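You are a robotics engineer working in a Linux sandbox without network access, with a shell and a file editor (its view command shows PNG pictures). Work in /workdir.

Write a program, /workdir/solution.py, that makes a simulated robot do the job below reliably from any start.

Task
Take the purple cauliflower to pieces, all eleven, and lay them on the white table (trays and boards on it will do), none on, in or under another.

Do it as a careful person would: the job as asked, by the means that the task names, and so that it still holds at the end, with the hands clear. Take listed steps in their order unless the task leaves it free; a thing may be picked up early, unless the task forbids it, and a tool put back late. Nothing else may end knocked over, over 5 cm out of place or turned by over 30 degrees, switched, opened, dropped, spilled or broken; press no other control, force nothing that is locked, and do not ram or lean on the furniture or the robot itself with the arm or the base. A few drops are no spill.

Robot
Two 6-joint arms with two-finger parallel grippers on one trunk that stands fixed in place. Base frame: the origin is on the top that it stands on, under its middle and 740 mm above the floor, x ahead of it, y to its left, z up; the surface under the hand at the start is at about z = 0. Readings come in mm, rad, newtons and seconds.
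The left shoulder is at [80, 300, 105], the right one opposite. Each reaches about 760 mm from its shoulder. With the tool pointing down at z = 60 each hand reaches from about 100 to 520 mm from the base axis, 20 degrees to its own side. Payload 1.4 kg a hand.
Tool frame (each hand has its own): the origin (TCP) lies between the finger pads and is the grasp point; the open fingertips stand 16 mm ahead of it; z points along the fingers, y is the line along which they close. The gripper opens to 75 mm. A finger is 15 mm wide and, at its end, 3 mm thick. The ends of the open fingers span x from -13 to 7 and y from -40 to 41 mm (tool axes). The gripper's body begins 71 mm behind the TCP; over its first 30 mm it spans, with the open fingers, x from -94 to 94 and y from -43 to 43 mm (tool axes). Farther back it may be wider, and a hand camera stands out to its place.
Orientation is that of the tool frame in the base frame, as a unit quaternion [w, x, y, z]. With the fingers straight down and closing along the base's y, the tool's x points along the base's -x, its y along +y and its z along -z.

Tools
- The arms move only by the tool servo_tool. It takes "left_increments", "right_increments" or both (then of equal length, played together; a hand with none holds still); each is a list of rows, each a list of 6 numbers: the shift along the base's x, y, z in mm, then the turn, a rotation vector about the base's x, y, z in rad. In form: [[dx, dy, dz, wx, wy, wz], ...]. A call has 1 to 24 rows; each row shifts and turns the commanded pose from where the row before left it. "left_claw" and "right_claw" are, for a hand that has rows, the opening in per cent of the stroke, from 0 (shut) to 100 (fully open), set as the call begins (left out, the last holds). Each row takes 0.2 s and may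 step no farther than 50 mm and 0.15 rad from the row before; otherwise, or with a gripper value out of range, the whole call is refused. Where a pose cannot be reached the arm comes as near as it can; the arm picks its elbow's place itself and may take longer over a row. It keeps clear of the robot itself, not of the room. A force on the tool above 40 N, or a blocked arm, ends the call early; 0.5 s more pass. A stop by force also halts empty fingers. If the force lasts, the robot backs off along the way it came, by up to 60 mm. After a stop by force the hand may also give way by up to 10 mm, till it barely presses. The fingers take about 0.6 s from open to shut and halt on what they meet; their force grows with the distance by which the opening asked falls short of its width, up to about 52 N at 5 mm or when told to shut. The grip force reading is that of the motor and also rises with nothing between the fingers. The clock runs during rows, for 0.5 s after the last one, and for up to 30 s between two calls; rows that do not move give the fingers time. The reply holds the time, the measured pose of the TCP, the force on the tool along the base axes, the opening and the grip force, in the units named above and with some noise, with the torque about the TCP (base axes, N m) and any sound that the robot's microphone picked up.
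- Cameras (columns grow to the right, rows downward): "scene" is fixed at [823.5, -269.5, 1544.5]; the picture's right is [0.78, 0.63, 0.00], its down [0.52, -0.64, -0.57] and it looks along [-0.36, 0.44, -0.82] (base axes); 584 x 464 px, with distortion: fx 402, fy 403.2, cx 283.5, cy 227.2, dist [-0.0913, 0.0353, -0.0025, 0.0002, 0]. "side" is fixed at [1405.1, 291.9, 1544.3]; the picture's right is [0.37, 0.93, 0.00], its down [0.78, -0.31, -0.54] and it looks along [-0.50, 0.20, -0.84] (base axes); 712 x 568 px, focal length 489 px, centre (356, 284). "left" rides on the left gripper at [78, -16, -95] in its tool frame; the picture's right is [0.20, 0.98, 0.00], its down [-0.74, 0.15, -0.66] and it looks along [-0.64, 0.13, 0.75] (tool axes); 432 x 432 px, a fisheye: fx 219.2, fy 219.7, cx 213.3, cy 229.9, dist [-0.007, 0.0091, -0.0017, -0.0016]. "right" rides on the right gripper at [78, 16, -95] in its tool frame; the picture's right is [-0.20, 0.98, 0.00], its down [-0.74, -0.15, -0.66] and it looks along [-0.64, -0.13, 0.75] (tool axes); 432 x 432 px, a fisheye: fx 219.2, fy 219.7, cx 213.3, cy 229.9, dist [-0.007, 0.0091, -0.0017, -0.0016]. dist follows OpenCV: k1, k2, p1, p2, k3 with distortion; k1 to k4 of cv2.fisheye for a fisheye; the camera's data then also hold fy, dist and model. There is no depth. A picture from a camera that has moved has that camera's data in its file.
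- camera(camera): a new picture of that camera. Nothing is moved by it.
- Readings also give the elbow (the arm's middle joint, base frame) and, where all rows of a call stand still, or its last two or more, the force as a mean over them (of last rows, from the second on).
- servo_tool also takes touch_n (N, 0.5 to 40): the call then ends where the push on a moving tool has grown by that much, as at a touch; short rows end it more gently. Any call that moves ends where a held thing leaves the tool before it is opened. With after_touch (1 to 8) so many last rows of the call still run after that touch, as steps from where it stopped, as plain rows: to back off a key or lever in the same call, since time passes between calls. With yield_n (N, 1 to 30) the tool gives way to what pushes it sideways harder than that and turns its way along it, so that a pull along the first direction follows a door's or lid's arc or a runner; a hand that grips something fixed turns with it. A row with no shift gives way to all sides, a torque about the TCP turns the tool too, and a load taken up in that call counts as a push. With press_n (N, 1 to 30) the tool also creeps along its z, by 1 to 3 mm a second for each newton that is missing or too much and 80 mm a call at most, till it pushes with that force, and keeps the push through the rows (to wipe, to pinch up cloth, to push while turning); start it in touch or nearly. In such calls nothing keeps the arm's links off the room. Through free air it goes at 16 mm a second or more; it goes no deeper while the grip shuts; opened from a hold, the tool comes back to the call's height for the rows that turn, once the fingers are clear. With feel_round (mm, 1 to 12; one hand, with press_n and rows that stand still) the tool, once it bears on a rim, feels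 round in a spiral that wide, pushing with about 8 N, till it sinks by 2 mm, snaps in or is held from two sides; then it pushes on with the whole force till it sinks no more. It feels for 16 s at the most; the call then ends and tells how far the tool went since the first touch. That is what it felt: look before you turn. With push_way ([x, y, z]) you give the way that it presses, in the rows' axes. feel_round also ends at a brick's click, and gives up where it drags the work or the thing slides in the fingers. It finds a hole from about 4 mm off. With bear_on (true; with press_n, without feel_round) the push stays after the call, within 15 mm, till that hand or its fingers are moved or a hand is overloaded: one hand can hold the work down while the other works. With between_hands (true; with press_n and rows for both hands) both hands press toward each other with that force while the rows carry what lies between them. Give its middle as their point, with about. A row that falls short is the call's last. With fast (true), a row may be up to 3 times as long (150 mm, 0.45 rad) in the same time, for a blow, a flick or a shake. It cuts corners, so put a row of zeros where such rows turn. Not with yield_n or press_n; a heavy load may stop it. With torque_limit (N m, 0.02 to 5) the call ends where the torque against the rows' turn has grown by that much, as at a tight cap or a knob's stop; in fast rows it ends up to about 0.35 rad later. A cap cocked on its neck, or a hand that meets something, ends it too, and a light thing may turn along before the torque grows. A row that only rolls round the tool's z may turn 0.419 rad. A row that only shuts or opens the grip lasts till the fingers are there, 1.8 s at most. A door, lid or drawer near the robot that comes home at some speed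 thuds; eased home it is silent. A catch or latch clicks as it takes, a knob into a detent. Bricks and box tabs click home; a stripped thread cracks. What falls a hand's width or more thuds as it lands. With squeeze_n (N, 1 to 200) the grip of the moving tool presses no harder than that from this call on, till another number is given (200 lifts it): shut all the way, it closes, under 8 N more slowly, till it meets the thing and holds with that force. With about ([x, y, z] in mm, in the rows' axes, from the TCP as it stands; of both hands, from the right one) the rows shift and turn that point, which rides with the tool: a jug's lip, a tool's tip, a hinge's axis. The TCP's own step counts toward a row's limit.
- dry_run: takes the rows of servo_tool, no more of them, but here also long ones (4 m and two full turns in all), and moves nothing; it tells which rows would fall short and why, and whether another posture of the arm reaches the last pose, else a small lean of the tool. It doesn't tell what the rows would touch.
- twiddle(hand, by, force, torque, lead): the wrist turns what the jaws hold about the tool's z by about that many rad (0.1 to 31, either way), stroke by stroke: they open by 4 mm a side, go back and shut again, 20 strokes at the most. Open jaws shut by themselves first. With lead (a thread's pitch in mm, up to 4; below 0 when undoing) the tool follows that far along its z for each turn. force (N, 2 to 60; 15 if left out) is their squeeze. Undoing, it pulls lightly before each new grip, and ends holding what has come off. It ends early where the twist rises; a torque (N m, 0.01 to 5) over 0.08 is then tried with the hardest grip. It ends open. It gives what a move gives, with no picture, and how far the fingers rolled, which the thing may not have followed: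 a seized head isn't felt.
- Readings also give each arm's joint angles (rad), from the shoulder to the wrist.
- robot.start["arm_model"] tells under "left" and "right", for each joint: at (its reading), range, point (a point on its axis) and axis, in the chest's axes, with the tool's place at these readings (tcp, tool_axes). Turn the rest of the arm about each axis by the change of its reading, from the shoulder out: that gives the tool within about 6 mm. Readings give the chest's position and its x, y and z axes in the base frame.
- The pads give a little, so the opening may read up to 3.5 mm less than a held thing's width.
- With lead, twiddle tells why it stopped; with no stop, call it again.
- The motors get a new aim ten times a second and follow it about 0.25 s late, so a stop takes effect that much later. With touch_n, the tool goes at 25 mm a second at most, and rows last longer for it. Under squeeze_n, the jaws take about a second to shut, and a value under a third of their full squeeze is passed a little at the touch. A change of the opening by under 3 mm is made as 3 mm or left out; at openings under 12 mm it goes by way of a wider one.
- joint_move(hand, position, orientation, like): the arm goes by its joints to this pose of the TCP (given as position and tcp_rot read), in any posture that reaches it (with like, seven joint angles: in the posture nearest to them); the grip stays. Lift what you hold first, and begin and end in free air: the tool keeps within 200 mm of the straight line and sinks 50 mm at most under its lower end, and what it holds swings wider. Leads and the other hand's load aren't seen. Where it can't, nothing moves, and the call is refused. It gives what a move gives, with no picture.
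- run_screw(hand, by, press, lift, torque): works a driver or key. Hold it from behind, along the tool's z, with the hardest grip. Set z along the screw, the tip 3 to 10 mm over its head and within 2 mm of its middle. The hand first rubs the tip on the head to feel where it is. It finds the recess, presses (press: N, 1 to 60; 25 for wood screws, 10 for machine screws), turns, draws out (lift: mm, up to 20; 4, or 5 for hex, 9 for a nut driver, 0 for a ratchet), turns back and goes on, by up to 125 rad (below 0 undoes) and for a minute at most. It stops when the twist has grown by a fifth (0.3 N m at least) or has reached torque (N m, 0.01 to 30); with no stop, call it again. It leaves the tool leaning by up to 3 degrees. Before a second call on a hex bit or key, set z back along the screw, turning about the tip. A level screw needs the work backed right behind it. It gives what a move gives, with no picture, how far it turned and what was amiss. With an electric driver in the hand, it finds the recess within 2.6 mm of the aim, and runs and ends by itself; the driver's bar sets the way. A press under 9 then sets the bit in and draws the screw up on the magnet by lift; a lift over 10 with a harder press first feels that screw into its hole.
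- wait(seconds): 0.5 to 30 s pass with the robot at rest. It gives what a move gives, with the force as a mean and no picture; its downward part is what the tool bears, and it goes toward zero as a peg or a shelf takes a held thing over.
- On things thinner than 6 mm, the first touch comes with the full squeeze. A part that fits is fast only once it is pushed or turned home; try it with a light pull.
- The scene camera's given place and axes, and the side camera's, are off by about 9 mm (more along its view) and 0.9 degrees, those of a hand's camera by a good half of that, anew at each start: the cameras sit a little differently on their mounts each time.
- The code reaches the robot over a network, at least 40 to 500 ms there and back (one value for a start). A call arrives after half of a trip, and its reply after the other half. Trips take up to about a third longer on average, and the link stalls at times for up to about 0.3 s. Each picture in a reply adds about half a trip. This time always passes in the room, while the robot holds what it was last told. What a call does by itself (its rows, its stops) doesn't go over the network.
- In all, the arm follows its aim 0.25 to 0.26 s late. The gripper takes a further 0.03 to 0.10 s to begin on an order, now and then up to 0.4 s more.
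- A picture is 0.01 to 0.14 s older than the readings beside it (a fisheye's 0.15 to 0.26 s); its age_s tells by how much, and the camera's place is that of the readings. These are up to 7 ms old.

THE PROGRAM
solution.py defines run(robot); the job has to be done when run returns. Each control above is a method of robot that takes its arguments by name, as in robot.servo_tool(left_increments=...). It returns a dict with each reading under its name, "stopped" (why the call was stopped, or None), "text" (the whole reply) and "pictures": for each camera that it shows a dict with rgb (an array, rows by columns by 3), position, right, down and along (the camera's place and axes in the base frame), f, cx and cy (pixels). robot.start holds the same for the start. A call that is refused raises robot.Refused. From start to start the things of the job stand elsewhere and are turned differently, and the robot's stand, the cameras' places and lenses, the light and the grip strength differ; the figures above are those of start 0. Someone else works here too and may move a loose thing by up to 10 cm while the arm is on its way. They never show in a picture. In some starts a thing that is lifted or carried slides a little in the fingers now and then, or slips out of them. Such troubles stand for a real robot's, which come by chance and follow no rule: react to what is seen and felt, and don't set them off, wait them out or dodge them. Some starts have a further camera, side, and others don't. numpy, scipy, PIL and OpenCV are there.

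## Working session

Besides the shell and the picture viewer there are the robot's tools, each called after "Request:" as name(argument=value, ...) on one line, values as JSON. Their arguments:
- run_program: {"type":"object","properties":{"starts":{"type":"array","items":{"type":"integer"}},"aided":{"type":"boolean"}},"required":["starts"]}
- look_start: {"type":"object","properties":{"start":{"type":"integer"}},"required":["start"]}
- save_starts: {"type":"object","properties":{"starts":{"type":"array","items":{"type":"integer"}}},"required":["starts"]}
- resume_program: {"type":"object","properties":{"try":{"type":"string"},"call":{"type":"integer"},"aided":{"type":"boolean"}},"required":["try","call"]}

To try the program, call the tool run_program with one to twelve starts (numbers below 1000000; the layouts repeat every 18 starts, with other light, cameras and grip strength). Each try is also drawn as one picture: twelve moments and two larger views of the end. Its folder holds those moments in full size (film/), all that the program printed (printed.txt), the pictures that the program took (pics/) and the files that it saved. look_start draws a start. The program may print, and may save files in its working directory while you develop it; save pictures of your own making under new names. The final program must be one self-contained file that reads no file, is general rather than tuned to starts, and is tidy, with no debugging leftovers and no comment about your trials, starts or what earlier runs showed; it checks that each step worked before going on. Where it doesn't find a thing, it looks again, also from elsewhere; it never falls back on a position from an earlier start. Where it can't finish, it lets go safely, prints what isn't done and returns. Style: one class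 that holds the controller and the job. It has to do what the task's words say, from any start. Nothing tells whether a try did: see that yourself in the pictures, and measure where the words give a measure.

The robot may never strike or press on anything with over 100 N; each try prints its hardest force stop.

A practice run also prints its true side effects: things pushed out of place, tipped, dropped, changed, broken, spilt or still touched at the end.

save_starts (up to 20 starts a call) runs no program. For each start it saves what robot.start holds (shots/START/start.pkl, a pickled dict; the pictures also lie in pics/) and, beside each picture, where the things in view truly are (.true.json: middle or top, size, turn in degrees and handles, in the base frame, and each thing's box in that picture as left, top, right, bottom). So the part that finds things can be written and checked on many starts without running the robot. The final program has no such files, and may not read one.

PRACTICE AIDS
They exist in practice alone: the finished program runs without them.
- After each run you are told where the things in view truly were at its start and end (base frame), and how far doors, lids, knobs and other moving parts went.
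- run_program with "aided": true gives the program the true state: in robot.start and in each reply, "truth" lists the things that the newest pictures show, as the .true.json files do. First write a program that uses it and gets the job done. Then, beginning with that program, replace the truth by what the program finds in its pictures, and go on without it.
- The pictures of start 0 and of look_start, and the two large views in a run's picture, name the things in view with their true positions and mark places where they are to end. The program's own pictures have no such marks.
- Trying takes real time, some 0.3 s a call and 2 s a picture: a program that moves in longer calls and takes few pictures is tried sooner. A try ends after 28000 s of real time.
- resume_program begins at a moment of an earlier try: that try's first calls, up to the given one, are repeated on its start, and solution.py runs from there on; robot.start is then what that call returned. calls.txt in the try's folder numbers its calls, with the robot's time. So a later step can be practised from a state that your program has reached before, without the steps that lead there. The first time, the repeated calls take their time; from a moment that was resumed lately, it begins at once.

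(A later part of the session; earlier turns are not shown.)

Request:
run_program(starts=[66,67,68,69,70,71,72,73,74,75,76,77])

```text
start 66: the program ran to its end; ended at 801 s after 433 calls; force stops 0; side effects: none; picture: runs/137_start66/film.png
truly, at the start (base frame, mm): white table top [331.0, 45.0, 0.0], turned -180.0 degrees; purple cauliflower middle [360.0, -97.0, 31.0], turned -171.0 degrees; purple floret middle [299.0, -107.0, 30.0], turned -171.0 degrees; purple floret middle [310.0, -104.0, 55.0], turned -171.0 degrees; purple floret middle [307.0, -81.0, 33.0], turned -171.0 degrees; purple floret middle [335.0, -101.0, 71.0], turned -171.0 degrees; purple floret middle [328.0, -78.0, 56.0], turned -171.0 degrees; purple floret middle [330.0, -62.0, 32.0], turned -171.0 degrees; purple floret middle [361.0, -90.0, 67.0], turned -171.0 degrees; purple floret middle [356.0, -63.0, 38.0], turned -171.0 degrees; purple floret middle [379.0, -91.0, 55.0], turned -171.0 degrees; purple floret middle [376.0, -72.0, 35.0], turned -171.0 degrees; yellow parts board middle [337.0, -83.0, 6.0], turned 9.0 degrees
truly, at the end (base frame, mm): white table top [331.0, 45.0, 0.0], turned -180.0 degrees; purple cauliflower middle [609.0, -188.0, 9.0], turned 175.0 degrees; purple floret middle [172.0, -104.0, 10.0], turned 101.0 degrees; purple floret middle [441.0, 163.0, 15.0], turned -127.0 degrees; purple floret middle [242.0, 160.0, 16.0], turned 140.0 degrees; purple floret middle [458.0, -236.0, 12.0], turned -123.0 degrees; purple floret middle [289.0, 249.0, 28.0], turned -136.0 degrees; purple floret middle [476.0, 71.0, 13.0], turned 146.0 degrees; purple floret middle [432.0, 267.0, 20.0], turned -85.0 degrees; purple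 floret middle [346.0, 189.0, 13.0], turned -79.0 degrees; purple floret middle [580.0, 228.0, 21.0], turned 82.0 degrees; purple floret middle [324.0, 132.0, 12.0], turned -24.0 degrees; yellow parts board middle [337.0, -83.0, 6.0], turned 9.0 degrees
truly, parts that move: window handle turns from 0 (shut) to 90 (open) degrees: 0 at the start, 0 to 0 on the way, 0 at the end

start 67: the program ran to its end; ended at 833 s after 436 calls; force stops 1, the hardest at 63 N; side effects: floret p5 is still touched; picture: runs/137_start67/film.png
truly, at the start (base frame, mm): white table top [345.0, -31.0, 0.0], turned 90.0 degrees; purple cauliflower middle [201.0, 0.0, 31.0], turned 98.0 degrees; purple floret middle [195.0, 51.0, 55.0], turned 98.0 degrees; purple floret middle [198.0, 25.0, 71.0], turned 98.0 degrees; purple floret middle [221.0, 32.0, 56.0], turned 98.0 degrees; purple floret middle [236.0, 30.0, 32.0], turned 98.0 degrees; purple floret middle [208.0, -1.0, 67.0], turned 98.0 degrees; purple floret middle [235.0, 4.0, 38.0], turned 98.0 degrees; purple floret middle [207.0, -19.0, 55.0], turned 98.0 degrees; purple floret middle [225.0, -16.0, 35.0], turned 98.0 degrees; yellow parts board middle [216.0, 23.0, 6.0], turned -82.0 degrees
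truly, at the end (base frame, mm): white table top [345.0, -31.0, 0.0], turned 90.0 degrees; purple cauliflower middle [414.0, -23.0, 71.0], turned -59.0 degrees; purple floret middle [433.0, -56.0, 119.0], turned -59.0 degrees; purple floret middle [479.0, -136.0, 14.0], turned 139.0 degrees; purple floret middle [406.0, -56.0, 115.0], turned -59.0 degrees; purple floret middle [106.0, -37.0, 26.0], turned 108.0 degrees; purple floret middle [395.0, -27.0, 112.0], turned -59.0 degrees; purple floret middle [384.0, -49.0, 96.0], turned -59.0 degrees; purple floret middle [465.0, -252.0, 20.0], turned -74.0 degrees; purple floret middle [402.0, -243.0, 13.0], turned 130.0 degrees; purple floret middle [562.0, -238.0, 14.0], turned 136.0 degrees; purple floret middle [517.0, -266.0, 22.0], turned 27.0 degrees; yellow parts board middle [216.0, 23.0, 6.0], turned -82.0 degrees

start 68: the program ran to its end; ended at 945 s after 484 calls; force stops 0; side effects: none; picture: runs/137_start68/film.png
truly, at the start (base frame, mm): white table top [345.0, -31.0, 0.0], turned 90.0 degrees; purple cauliflower middle [201.0, -46.0, 31.0], turned 95.0 degrees; purple floret middle [196.0, 16.0, 30.0], turned 95.0 degrees; purple floret middle [198.0, 5.0, 55.0], turned 95.0 degrees; purple floret middle [221.0, 6.0, 33.0], turned 95.0 degrees; purple floret middle [199.0, -21.0, 71.0], turned 95.0 degrees; purple floret middle [223.0, -15.0, 56.0], turned 95.0 degrees; purple floret middle [209.0, -47.0, 67.0], turned 95.0 degrees; purple floret middle [206.0, -65.0, 55.0], turned 95.0 degrees; yellow parts board middle [217.0, -23.0, 6.0], turned -85.0 degrees; crank knob middle [305.0, -250.0, -222.0], turned 90.0 degrees; grinding ring middle [310.0, 195.0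, -231.0], turned -90.0 degrees; green hopper middle [395.0, -140.0, -220.0], turned -90.0 degrees; blue parts board middle [305.0, -165.0, -244.0], turned -90.0 degrees; bearing wheel middle [220.0, 195.0, -233.0], turned -90.0 degrees; blue parts board middle [305.0, 115.0, -231.0], turned -90.0 degrees
truly, at the end (base frame, mm): white table top [345.0, -31.0, 0.0], turned 90.0 degrees; purple cauliflower middle [317.0, 247.0, 9.0], turned -16.0 degrees; purple floret middle [169.0, -35.0, 34.0], turned -157.0 degrees; purple floret middle [329.0, -247.0, 27.0], turned -60.0 degrees; purple floret middle [249.0, -104.0, 38.0], turned -159.0 degrees; purple floret middle [441.0, 265.0, 14.0], turned 173.0 degrees; purple floret middle [353.0, -128.0, 16.0], turned -103.0 degrees; purple floret middle [453.0, -37.0, 13.0], turned -150.0 degrees; purple floret middle [425.0, -251.0, 20.0], turned -71.0 degrees; purple floret middle [574.0, -114.0, 13.0], turned 115.0 degrees; purple floret middle [494.0, -189.0, 14.0], turned 152.0 degrees; purple floret middle [125.0, -250.0, 8.0], turned 122.0 degrees; yellow parts board middle [217.0, -24.0, 6.0], turned -85.0 degrees

start 69: the program ran to its end; ended at 649 s after 306 calls; force stops 0; side effects: none; picture: runs/137_start69/film.png
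truly, at the start (base frame, mm): white table top [345.0, -81.0, 0.0], turned 90.0 degrees; purple cauliflower middle [194.0, -41.0, 31.0], turned 95.0 degrees; purple floret middle [190.0, 21.0, 30.0], turned 95.0 degrees; purple floret middle [192.0, 10.0, 55.0], turned 95.0 degrees; purple floret middle [215.0, 11.0, 33.0], turned 95.0 degrees; purple floret middle [193.0, -16.0, 71.0], turned 95.0 degrees; purple floret middle [217.0, -10.0, 56.0], turned 95.0 degrees; purple floret middle [202.0, -42.0, 67.0], turned 95.0 degrees; purple floret middle [199.0, -60.0, 55.0], turned 95.0 degrees; yellow parts board middle [211.0, -19.0, 6.0], turned -85.0 degrees; crank knob middle [305.0, -300.0, -222.0], turned 90.0 degrees; green hopper middle [395.0, -190.0, -220.0], turned -90.0 degrees; grinding ring middle [310.0, 145.0, -231.0], turned -90.0 degrees; blue parts board middle [305.0, -215.0, -244.0], turned -90.0 degrees; hopper lid middle [305.0, -135.0, -229.0], turned -90.0 degrees; crank middle [210.0, -216.0, -228.0], turned -90.0 degrees
truly, at the end (base frame, mm): white table top [345.0, -81.0, 0.0], turned 90.0 degrees; purple cauliflower middle [399.0, -1.0, 19.0], turned -80.0 degrees; purple floret middle [410.0, -62.0, 18.0], turned -80.0 degrees; purple floret middle [341.0, -211.0, 14.0], turned 112.0 degrees; purple floret middle [384.0, -54.0, 21.0], turned -80.0 degrees; purple floret middle [495.0, 266.0, 12.0], turned 110.0 degrees; purple floret middle [380.0, -33.0, 44.0], turned -80.0 degrees; purple floret middle [364.0, -32.0, 20.0], turned -80.0 degrees; purple floret middle [448.0, -276.0, 14.0], turned 118.0 degrees; purple floret middle [365.0, -6.0, 26.0], turned -80.0 degrees; purple floret middle [546.0, -228.0, 14.0], turned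 143.0 degrees; purple floret middle [666.0, -167.0, 13.0], turned -82.0 degrees; yellow parts board middle [211.0, -19.0, 6.0], turned -85.0 degrees; feed paddle middle [310.0, 65.0, -231.0], turned -90.0 degrees; catch drawer middle [235.0, -20.0, -222.0], turned -90.0 degrees; grinding cone middle [220.0, 65.0, -232.0], turned -90.0 degrees

start 70: the program ran to its end; ended at 776 s after 375 calls; force stops 0; side effects: none; picture: runs/137_start70/film.png
truly, at the start (base frame, mm): white table top [345.0, -31.0, 0.0], turned 90.0 degrees; purple cauliflower middle [199.0, 7.0, 31.0], turned 107.0 degrees; purple floret middle [180.0, 66.0, 30.0], turned 107.0 degrees; purple floret middle [185.0, 56.0, 55.0], turned 107.0 degrees; purple floret middle [207.0, 62.0, 33.0], turned 107.0 degrees; purple floret middle [192.0, 31.0, 71.0], turned 107.0 degrees; purple floret middle [214.0, 42.0, 56.0], turned 107.0 degrees; purple floret middle [229.0, 42.0, 32.0], turned 107.0 degrees; purple floret middle [206.0, 7.0, 67.0], turned 107.0 degrees; purple floret middle [232.0, 16.0, 38.0], turned 107.0 degrees; purple floret middle [207.0, -11.0, 55.0], turned 107.0 degrees; purple floret middle [225.0, -5.0, 35.0], turned 107.0 degrees; yellow parts board middle [210.0, 32.0, 6.0], turned -73.0 degrees
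truly, at the end (base frame, mm): white table top [345.0, -31.0, 0.0], turned 90.0 degrees; purple cauliflower middle [526.0, 15.0, 27.0], turned -92.0 degrees; purple floret middle [524.0, -46.0, 25.0], turned -92.0 degrees; purple floret middle [331.0, -245.0, 27.0], turned -67.0 degrees; purple floret middle [546.0, -36.0, 37.0], turned -92.0 degrees; purple floret middle [324.0, 190.0, 14.0], turned 164.0 degrees; purple floret middle [560.0, -13.0, 20.0], turned -92.0 degrees; purple floret middle [558.0, -11.0, 49.0], turned -92.0 degrees; purple floret middle [436.0, -265.0, 20.0], turned -75.0 degrees; purple floret middle [558.0, 15.0, 42.0], turned -92.0 degrees; purple floret middle [521.0, -206.0, 14.0], turned 147.0 degrees; purple floret middle [382.0, -185.0, 20.0], turned 45.0 degrees; yellow parts board middle [210.0, 32.0, 6.0], turned -73.0 degrees
truly, parts that move: window handle turns from 0 (shut) to 90 (open) degrees: 0 at the start, 0 to 0 on the way, 0 at the end

start 71: the program ran to its end; ended at 782 s after 419 calls; force stops 0; side effects: none; picture: runs/137_start71/film.png
truly, at the start (base frame, mm): white table top [345.0, 69.0, 0.0], turned 90.0 degrees; purple cauliflower middle [187.0, -8.0, 31.0], turned 104.0 degrees; purple floret middle [176.0, 42.0, 55.0], turned 104.0 degrees; purple floret middle [198.0, 46.0, 33.0], turned 104.0 degrees; purple floret middle [181.0, 16.0, 71.0], turned 104.0 degrees; purple floret middle [203.0, 26.0, 56.0], turned 104.0 degrees; purple floret middle [219.0, 26.0, 32.0], turned 104.0 degrees; purple floret middle [195.0, -8.0, 67.0], turned 104.0 degrees; purple floret middle [220.0, -1.0, 38.0], turned 104.0 degrees; purple floret middle [195.0, -26.0, 55.0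], turned 104.0 degrees; purple floret middle [213.0, -21.0, 35.0], turned 104.0 degrees; yellow parts board middle [199.0, 17.0, 6.0], turned -76.0 degrees; vinegar cruet middle [275.0, -690.0, 46.0], turned 90.0 degrees
truly, at the end (base frame, mm): white table top [345.0, 69.0, 0.0], turned 90.0 degrees; purple cauliflower middle [419.0, 221.0, 9.0], turned -15.0 degrees; purple floret middle [195.0, -141.0, 22.0], turned 177.0 degrees; purple floret middle [391.0, -238.0, 19.0], turned -126.0 degrees; purple floret middle [343.0, -39.0, 16.0], turned -158.0 degrees; purple floret middle [331.0, 135.0, 27.0], turned 141.0 degrees; purple floret middle [548.0, -150.0, 15.0], turned -93.0 degrees; purple floret middle [488.0, -60.0, 27.0], turned 25.0 degrees; purple floret middle [443.0, -273.0, 14.0], turned 114.0 degrees; purple floret middle [352.0, -140.0, 13.0], turned 106.0 degrees; purple floret middle [559.0, -247.0, 20.0], turned -93.0 degrees; purple floret middle [460.0, -85.0, 12.0], turned -17.0 degrees; yellow parts board middle [199.0, 17.0, 6.0], turned -76.0 degrees
truly, parts that move: window handle turns from 0 (shut) to 90 (open) degrees: 0 at the start, 0 to 0 on the way, 0 at the end

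start 72: the program ran to its end; ended at 702 s after 365 calls; force stops 0; side effects: floret p10 is still touched; picture: runs/137_start72/film.png
truly, at the start (base frame, mm): white table top [468.0, -45.0, 0.0], turned 0.0 degrees; purple cauliflower middle [436.0, 103.0, 31.0], turned 4.0 degrees; purple floret middle [498.0, 108.0, 30.0], turned 4.0 degrees; purple floret middle [487.0, 105.0, 55.0], turned 4.0 degrees; purple floret middle [488.0, 82.0, 33.0], turned 4.0 degrees; purple floret middle [461.0, 104.0, 71.0], turned 4.0 degrees; purple floret middle [467.0, 81.0, 56.0], turned 4.0 degrees; purple floret middle [464.0, 65.0, 32.0], turned 4.0 degrees; purple floret middle [435.0, 95.0, 67.0], turned 4.0 degrees; purple floret middle [438.0, 69.0, 38.0], turned 4.0 degrees; purple floret middle [417.0, 98.0, 55.0], turned 4.0 degrees; purple floret middle [419.0, 80.0, 35.0], turned 4.0 degrees; yellow parts board middle [458.0, 87.0, 6.0], turned -176.0 degrees
truly, at the end (base frame, mm): white table top [468.0, -45.0, 0.0], turned 0.0 degrees; purple cauliflower middle [460.0, 64.0, 31.0], turned -104.0 degrees; purple floret middle [444.0, 4.0, 30.0], turned -104.0 degrees; purple floret middle [298.0, 226.0, 14.0], turned 73.0 degrees; purple floret middle [424.0, 22.0, 33.0], turned -104.0 degrees; purple floret middle [389.0, 255.0, 13.0], turned -81.0 degrees; purple floret middle [429.0, 43.0, 56.0], turned -104.0 degrees; purple floret middle [415.0, 50.0, 32.0], turned -104.0 degrees; purple floret middle [502.0, 215.0, 16.0], turned -106.0 degrees; purple floret middle [427.0, 74.0, 38.0], turned -104.0 degrees; purple floret middle [297.0, 87.0, 21.0], turned -133.0 degrees; purple floret middle [364.0, 71.0, 137.0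], turned -103.0 degrees; yellow parts board middle [458.0, 87.0, 6.0], turned -176.0 degrees; blue parts board middle [335.0, -5.0, -244.0], turned 180.0 degrees
truly, parts that move: window handle turns from 0 (shut) to 90 (open) degrees: 0 at the start, 0 to 0 on the way, 0 at the end

start 73: the program ran to its end; ended at 1068 s after 494 calls; force stops 0; side effects: none; picture: runs/137_start73/film.png
truly, at the start (base frame, mm): white table top [345.0, -31.0, 0.0], turned 90.0 degrees; purple cauliflower middle [187.0, -32.0, 31.0], turned 87.0 degrees; purple floret middle [191.0, 30.0, 30.0], turned 87.0 degrees; purple floret middle [191.0, 19.0, 55.0], turned 87.0 degrees; purple floret middle [214.0, 17.0, 33.0], turned 87.0 degrees; purple floret middle [189.0, -7.0, 71.0], turned 87.0 degrees; purple floret middle [213.0, -5.0, 56.0], turned 87.0 degrees; purple floret middle [228.0, -10.0, 32.0], turned 87.0 degrees; purple floret middle [194.0, -34.0, 67.0], turned 87.0 degrees; purple floret middle [221.0, -35.0, 38.0], turned 87.0 degrees; purple floret middle [189.0, -52.0, 55.0], turned 87.0 degrees; purple floret middle [208.0, -52.0, 35.0], turned 87.0 degrees; yellow parts board middle [206.0, -12.0, 6.0], turned -93.0 degrees
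truly, at the end (base frame, mm): white table top [345.0, -31.0, 0.0], turned 90.0 degrees; purple cauliflower middle [393.0, 214.0, 9.0], turned -19.0 degrees; purple floret middle [247.0, -70.0, 34.0], turned -171.0 degrees; purple floret middle [546.0, -171.0, 15.0], turned -2.0 degrees; purple floret middle [337.0, 70.0, 26.0], turned -136.0 degrees; purple floret middle [276.0, 172.0, 14.0], turned 150.0 degrees; purple floret middle [441.0, -44.0, 16.0], turned -98.0 degrees; purple floret middle [565.0, -252.0, 13.0], turned 180.0 degrees; purple floret middle [441.0, -240.0, 26.0], turned -89.0 degrees; purple floret middle [381.0, -119.0, 13.0], turned 155.0 degrees; purple floret middle [289.0, -230.0, 14.0], turned 147.0 degrees; yellow parts board middle [206.0, -12.0, 6.0], turned -93.0 degrees
truly, parts that move: window handle turns from 0 (shut) to 90 (open) degrees: 0 at the start, 0 to 0 on the way, 0 at the end

start 74: the program ran to its end; ended at 1073 s after 514 calls; force stops 0; side effects: cf core broken; picture: runs/137_start74/film.png
truly, at the start (base frame, mm): white table top [345.0, -31.0, 0.0], turned 90.0 degrees; purple cauliflower middle [202.0, -36.0, 31.0], turned 114.0 degrees; purple floret middle [177.0, 21.0, 30.0], turned 114.0 degrees; purple floret middle [183.0, 11.0, 55.0], turned 114.0 degrees; purple floret middle [204.0, 20.0, 33.0], turned 114.0 degrees; purple floret middle [193.0, -13.0, 71.0], turned 114.0 degrees; purple floret middle [213.0, 0.0, 56.0], turned 114.0 degrees; purple floret middle [228.0, 3.0, 32.0], turned 114.0 degrees; purple floret middle [210.0, -35.0, 67.0], turned 114.0 degrees; purple floret middle [234.0, -23.0, 38.0], turned 114.0 degrees; purple floret middle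 [213.0, -52.0, 55.0], turned 114.0 degrees; yellow parts board middle [210.0, -9.0, 6.0], turned -66.0 degrees
truly, at the end (base frame, mm): white table top [345.0, -31.0, 0.0], turned 90.0 degrees; purple cauliflower middle [379.0, 232.0, 9.0], turned -16.0 degrees; purple floret middle [277.0, -19.0, 34.0], turned -166.0 degrees; purple floret middle [371.0, -186.0, 14.0], turned 112.0 degrees; purple floret middle [402.0, 13.0, 26.0], turned -147.0 degrees; purple floret middle [342.0, 99.0, 27.0], turned 142.0 degrees; purple floret middle [286.0, -133.0, 16.0], turned -138.0 degrees; purple floret middle [555.0, -98.0, 27.0], turned 15.0 degrees; purple floret middle [467.0, -226.0, 20.0], turned -75.0 degrees; purple floret middle [568.0, -207.0, 13.0], turned -52.0 degrees; purple floret middle [412.0, -109.0, 14.0], turned 166.0 degrees; purple floret middle [138.0, 185.0, 8.0], turned -132.0 degrees; yellow parts board middle [210.0, -9.0, 6.0], turned -66.0 degrees

start 75: the program ran to its end; ended at 696 s after 385 calls; force stops 0; side effects: none; picture: runs/137_start75/film.png
truly, at the start (base frame, mm): white table top [345.0, 69.0, 0.0], turned 90.0 degrees; purple cauliflower middle [195.0, 64.0, 31.0], turned 93.0 degrees; purple floret middle [192.0, 126.0, 30.0], turned 93.0 degrees; purple floret middle [194.0, 115.0, 55.0], turned 93.0 degrees; purple floret middle [217.0, 115.0, 33.0], turned 93.0 degrees; purple floret middle [194.0, 89.0, 71.0], turned 93.0 degrees; purple floret middle [218.0, 93.0, 56.0], turned 93.0 degrees; purple floret middle [233.0, 90.0, 32.0], turned 93.0 degrees; purple floret middle [203.0, 62.0, 67.0], turned 93.0 degrees; purple floret middle [229.0, 64.0, 38.0], turned 93.0 degrees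; purple floret middle [199.0, 44.0, 55.0], turned 93.0 degrees; purple floret middle [218.0, 46.0, 35.0], turned 93.0 degrees; yellow parts board middle [212.0, 85.0, 6.0], turned -87.0 degrees; vinegar cruet middle [275.0, -690.0, 46.0], turned 90.0 degrees
truly, at the end (base frame, mm): white table top [345.0, 69.0, 0.0], turned 90.0 degrees; purple cauliflower middle [494.0, 228.0, 9.0], turned -18.0 degrees; purple floret middle [574.0, -147.0, 22.0], turned 155.0 degrees; purple floret middle [366.0, -222.0, 14.0], turned 96.0 degrees; purple floret middle [244.0, -72.0, 26.0], turned -144.0 degrees; purple floret middle [397.0, 194.0, 13.0], turned 91.0 degrees; purple floret middle [451.0, -144.0, 16.0], turned -106.0 degrees; purple floret middle [399.0, -59.0, 13.0], turned -150.0 degrees; purple floret middle [464.0, -245.0, 20.0], turned -85.0 degrees; purple floret middle [721.0, -146.0, 13.0], turned -67.0 degrees; purple floret middle [297.0, -153.0, 14.0], turned -93.0 degrees; purple floret middle [587.0, -258.0, 20.0], turned 16.0 degrees; yellow parts board middle [212.0, 85.0, 6.0], turned -87.0 degrees

start 76: the program ran to its end; ended at 925 s after 444 calls; force stops 0; side effects: none; picture: runs/137_start76/film.png
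truly, at the start (base frame, mm): white table top [345.0, -31.0, 0.0], turned 90.0 degrees; purple cauliflower middle [179.0, -9.0, 31.0], turned 85.0 degrees; purple floret middle [184.0, 41.0, 55.0], turned 85.0 degrees; purple floret middle [207.0, 39.0, 33.0], turned 85.0 degrees; purple floret middle [181.0, 16.0, 71.0], turned 85.0 degrees; purple floret middle [205.0, 17.0, 56.0], turned 85.0 degrees; purple floret middle [220.0, 12.0, 32.0], turned 85.0 degrees; purple floret middle [186.0, -12.0, 67.0], turned 85.0 degrees; purple floret middle [213.0, -13.0, 38.0], turned 85.0 degrees; purple floret middle [180.0, -29.0, 55.0], turned 85.0 degrees; purple floret middle [199.0, -30.0, 35.0], turned 85.0 degrees; crank knob middle [305.0, -250.0, -222.0], turned 90.0 degrees; yellow parts board middle [198.0, 10.0, 6.0], turned -95.0 degrees; grinding ring middle [310.0, 195.0, -231.0], turned -90.0 degrees; green hopper middle [395.0, -140.0, -220.0], turned -90.0 degrees; blue parts board middle [305.0, -165.0, -244.0], turned -90.0 degrees
truly, at the end (base frame, mm): white table top [345.0, -31.0, 0.0], turned 90.0 degrees; purple cauliflower middle [300.0, 238.0, 9.0], turned -20.0 degrees; purple floret middle [210.0, -51.0, 34.0], turned -165.0 degrees; purple floret middle [321.0, -278.0, 15.0], turned -125.0 degrees; purple floret middle [328.0, -37.0, 26.0], turned -149.0 degrees; purple floret middle [452.0, 274.0, 12.0], turned -143.0 degrees; purple floret middle [369.0, -133.0, 16.0], turned -121.0 degrees; purple floret middle [274.0, -168.0, 12.0], turned 166.0 degrees; purple floret middle [433.0, -271.0, 14.0], turned 125.0 degrees; purple floret middle [573.0, -94.0, 13.0], turned 149.0 degrees; purple floret middle [557.0, -210.0, 21.0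], turned -87.0 degrees; purple floret middle [525.0, -118.0, 20.0], turned 37.0 degrees; yellow parts board middle [198.0, 10.0, 6.0], turned -95.0 degrees
truly, parts that move: window handle turns from 0 (shut) to 90 (open) degrees: 0 at the start, 0 to 0 on the way, 0 at the end

start 77: the program ran to its end; ended at 1166 s after 547 calls; force stops 0; side effects: none; picture: runs/137_start77/film.png
truly, at the start (base frame, mm): white table top [345.0, -131.0, 0.0], turned 90.0 degrees; purple cauliflower middle [193.0, -142.0, 31.0], turned 93.0 degrees; purple floret middle [189.0, -81.0, 30.0], turned 93.0 degrees; purple floret middle [192.0, -92.0, 55.0], turned 93.0 degrees; purple floret middle [192.0, -118.0, 71.0], turned 93.0 degrees; purple floret middle [231.0, -116.0, 32.0], turned 93.0 degrees; purple floret middle [200.0, -144.0, 67.0], turned 93.0 degrees; purple floret middle [197.0, -162.0, 55.0], turned 93.0 degrees; yellow parts board middle [210.0, -121.0, 6.0], turned -87.0 degrees; six-sided shaft middle [400.0, 105.0, -174.0], turned -90.0 degrees; green hopper middle [395.0, -240.0, -220.0], turned -90.0 degrees; blue parts board middle [305.0, -265.0, -244.0], turned -90.0 degrees; nut mill body middle [545.0, -125.0, -189.0], turned -90.0 degrees
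truly, at the end (base frame, mm): purple cauliflower middle [363.0, 223.0, 9.0], turned -26.0 degrees; purple floret middle [210.0, 45.0, 22.0], turned -159.0 degrees; purple floret middle [354.0, -178.0, 14.0], turned 108.0 degrees; purple floret middle [331.0, 12.0, 26.0], turned -145.0 degrees; purple floret middle [517.0, 244.0, 27.0], turned 172.0 degrees; purple floret middle [361.0, -99.0, 16.0], turned -90.0 degrees; purple floret middle [558.0, -45.0, 27.0], turned 24.0 degrees; purple floret middle [466.0, -294.0, 14.0], turned 104.0 degrees; purple floret middle [276.0, -147.0, 25.0], turned 150.0 degrees; purple floret middle [553.0, -223.0, 14.0], turned 144.0 degrees; purple floret middle [465.0, -155.0, 20.0], turned 39.0 degrees; yellow parts board middle [210.0, -121.0, 6.0], turned -87.0 degrees; six-sided shaft middle [400.0, 105.0, -174.0], turned -90.0 degrees
truly, parts that move: window handle turns from 0 (shut) to 90 (open) degrees: 0 at the start, 0 to 0 on the way, 0 at the end; brown mailer left outer wall turns from 90 (shut) to 0 (open) degrees: 0 at the start, 0 to 0 on the way, 0 at the end
```

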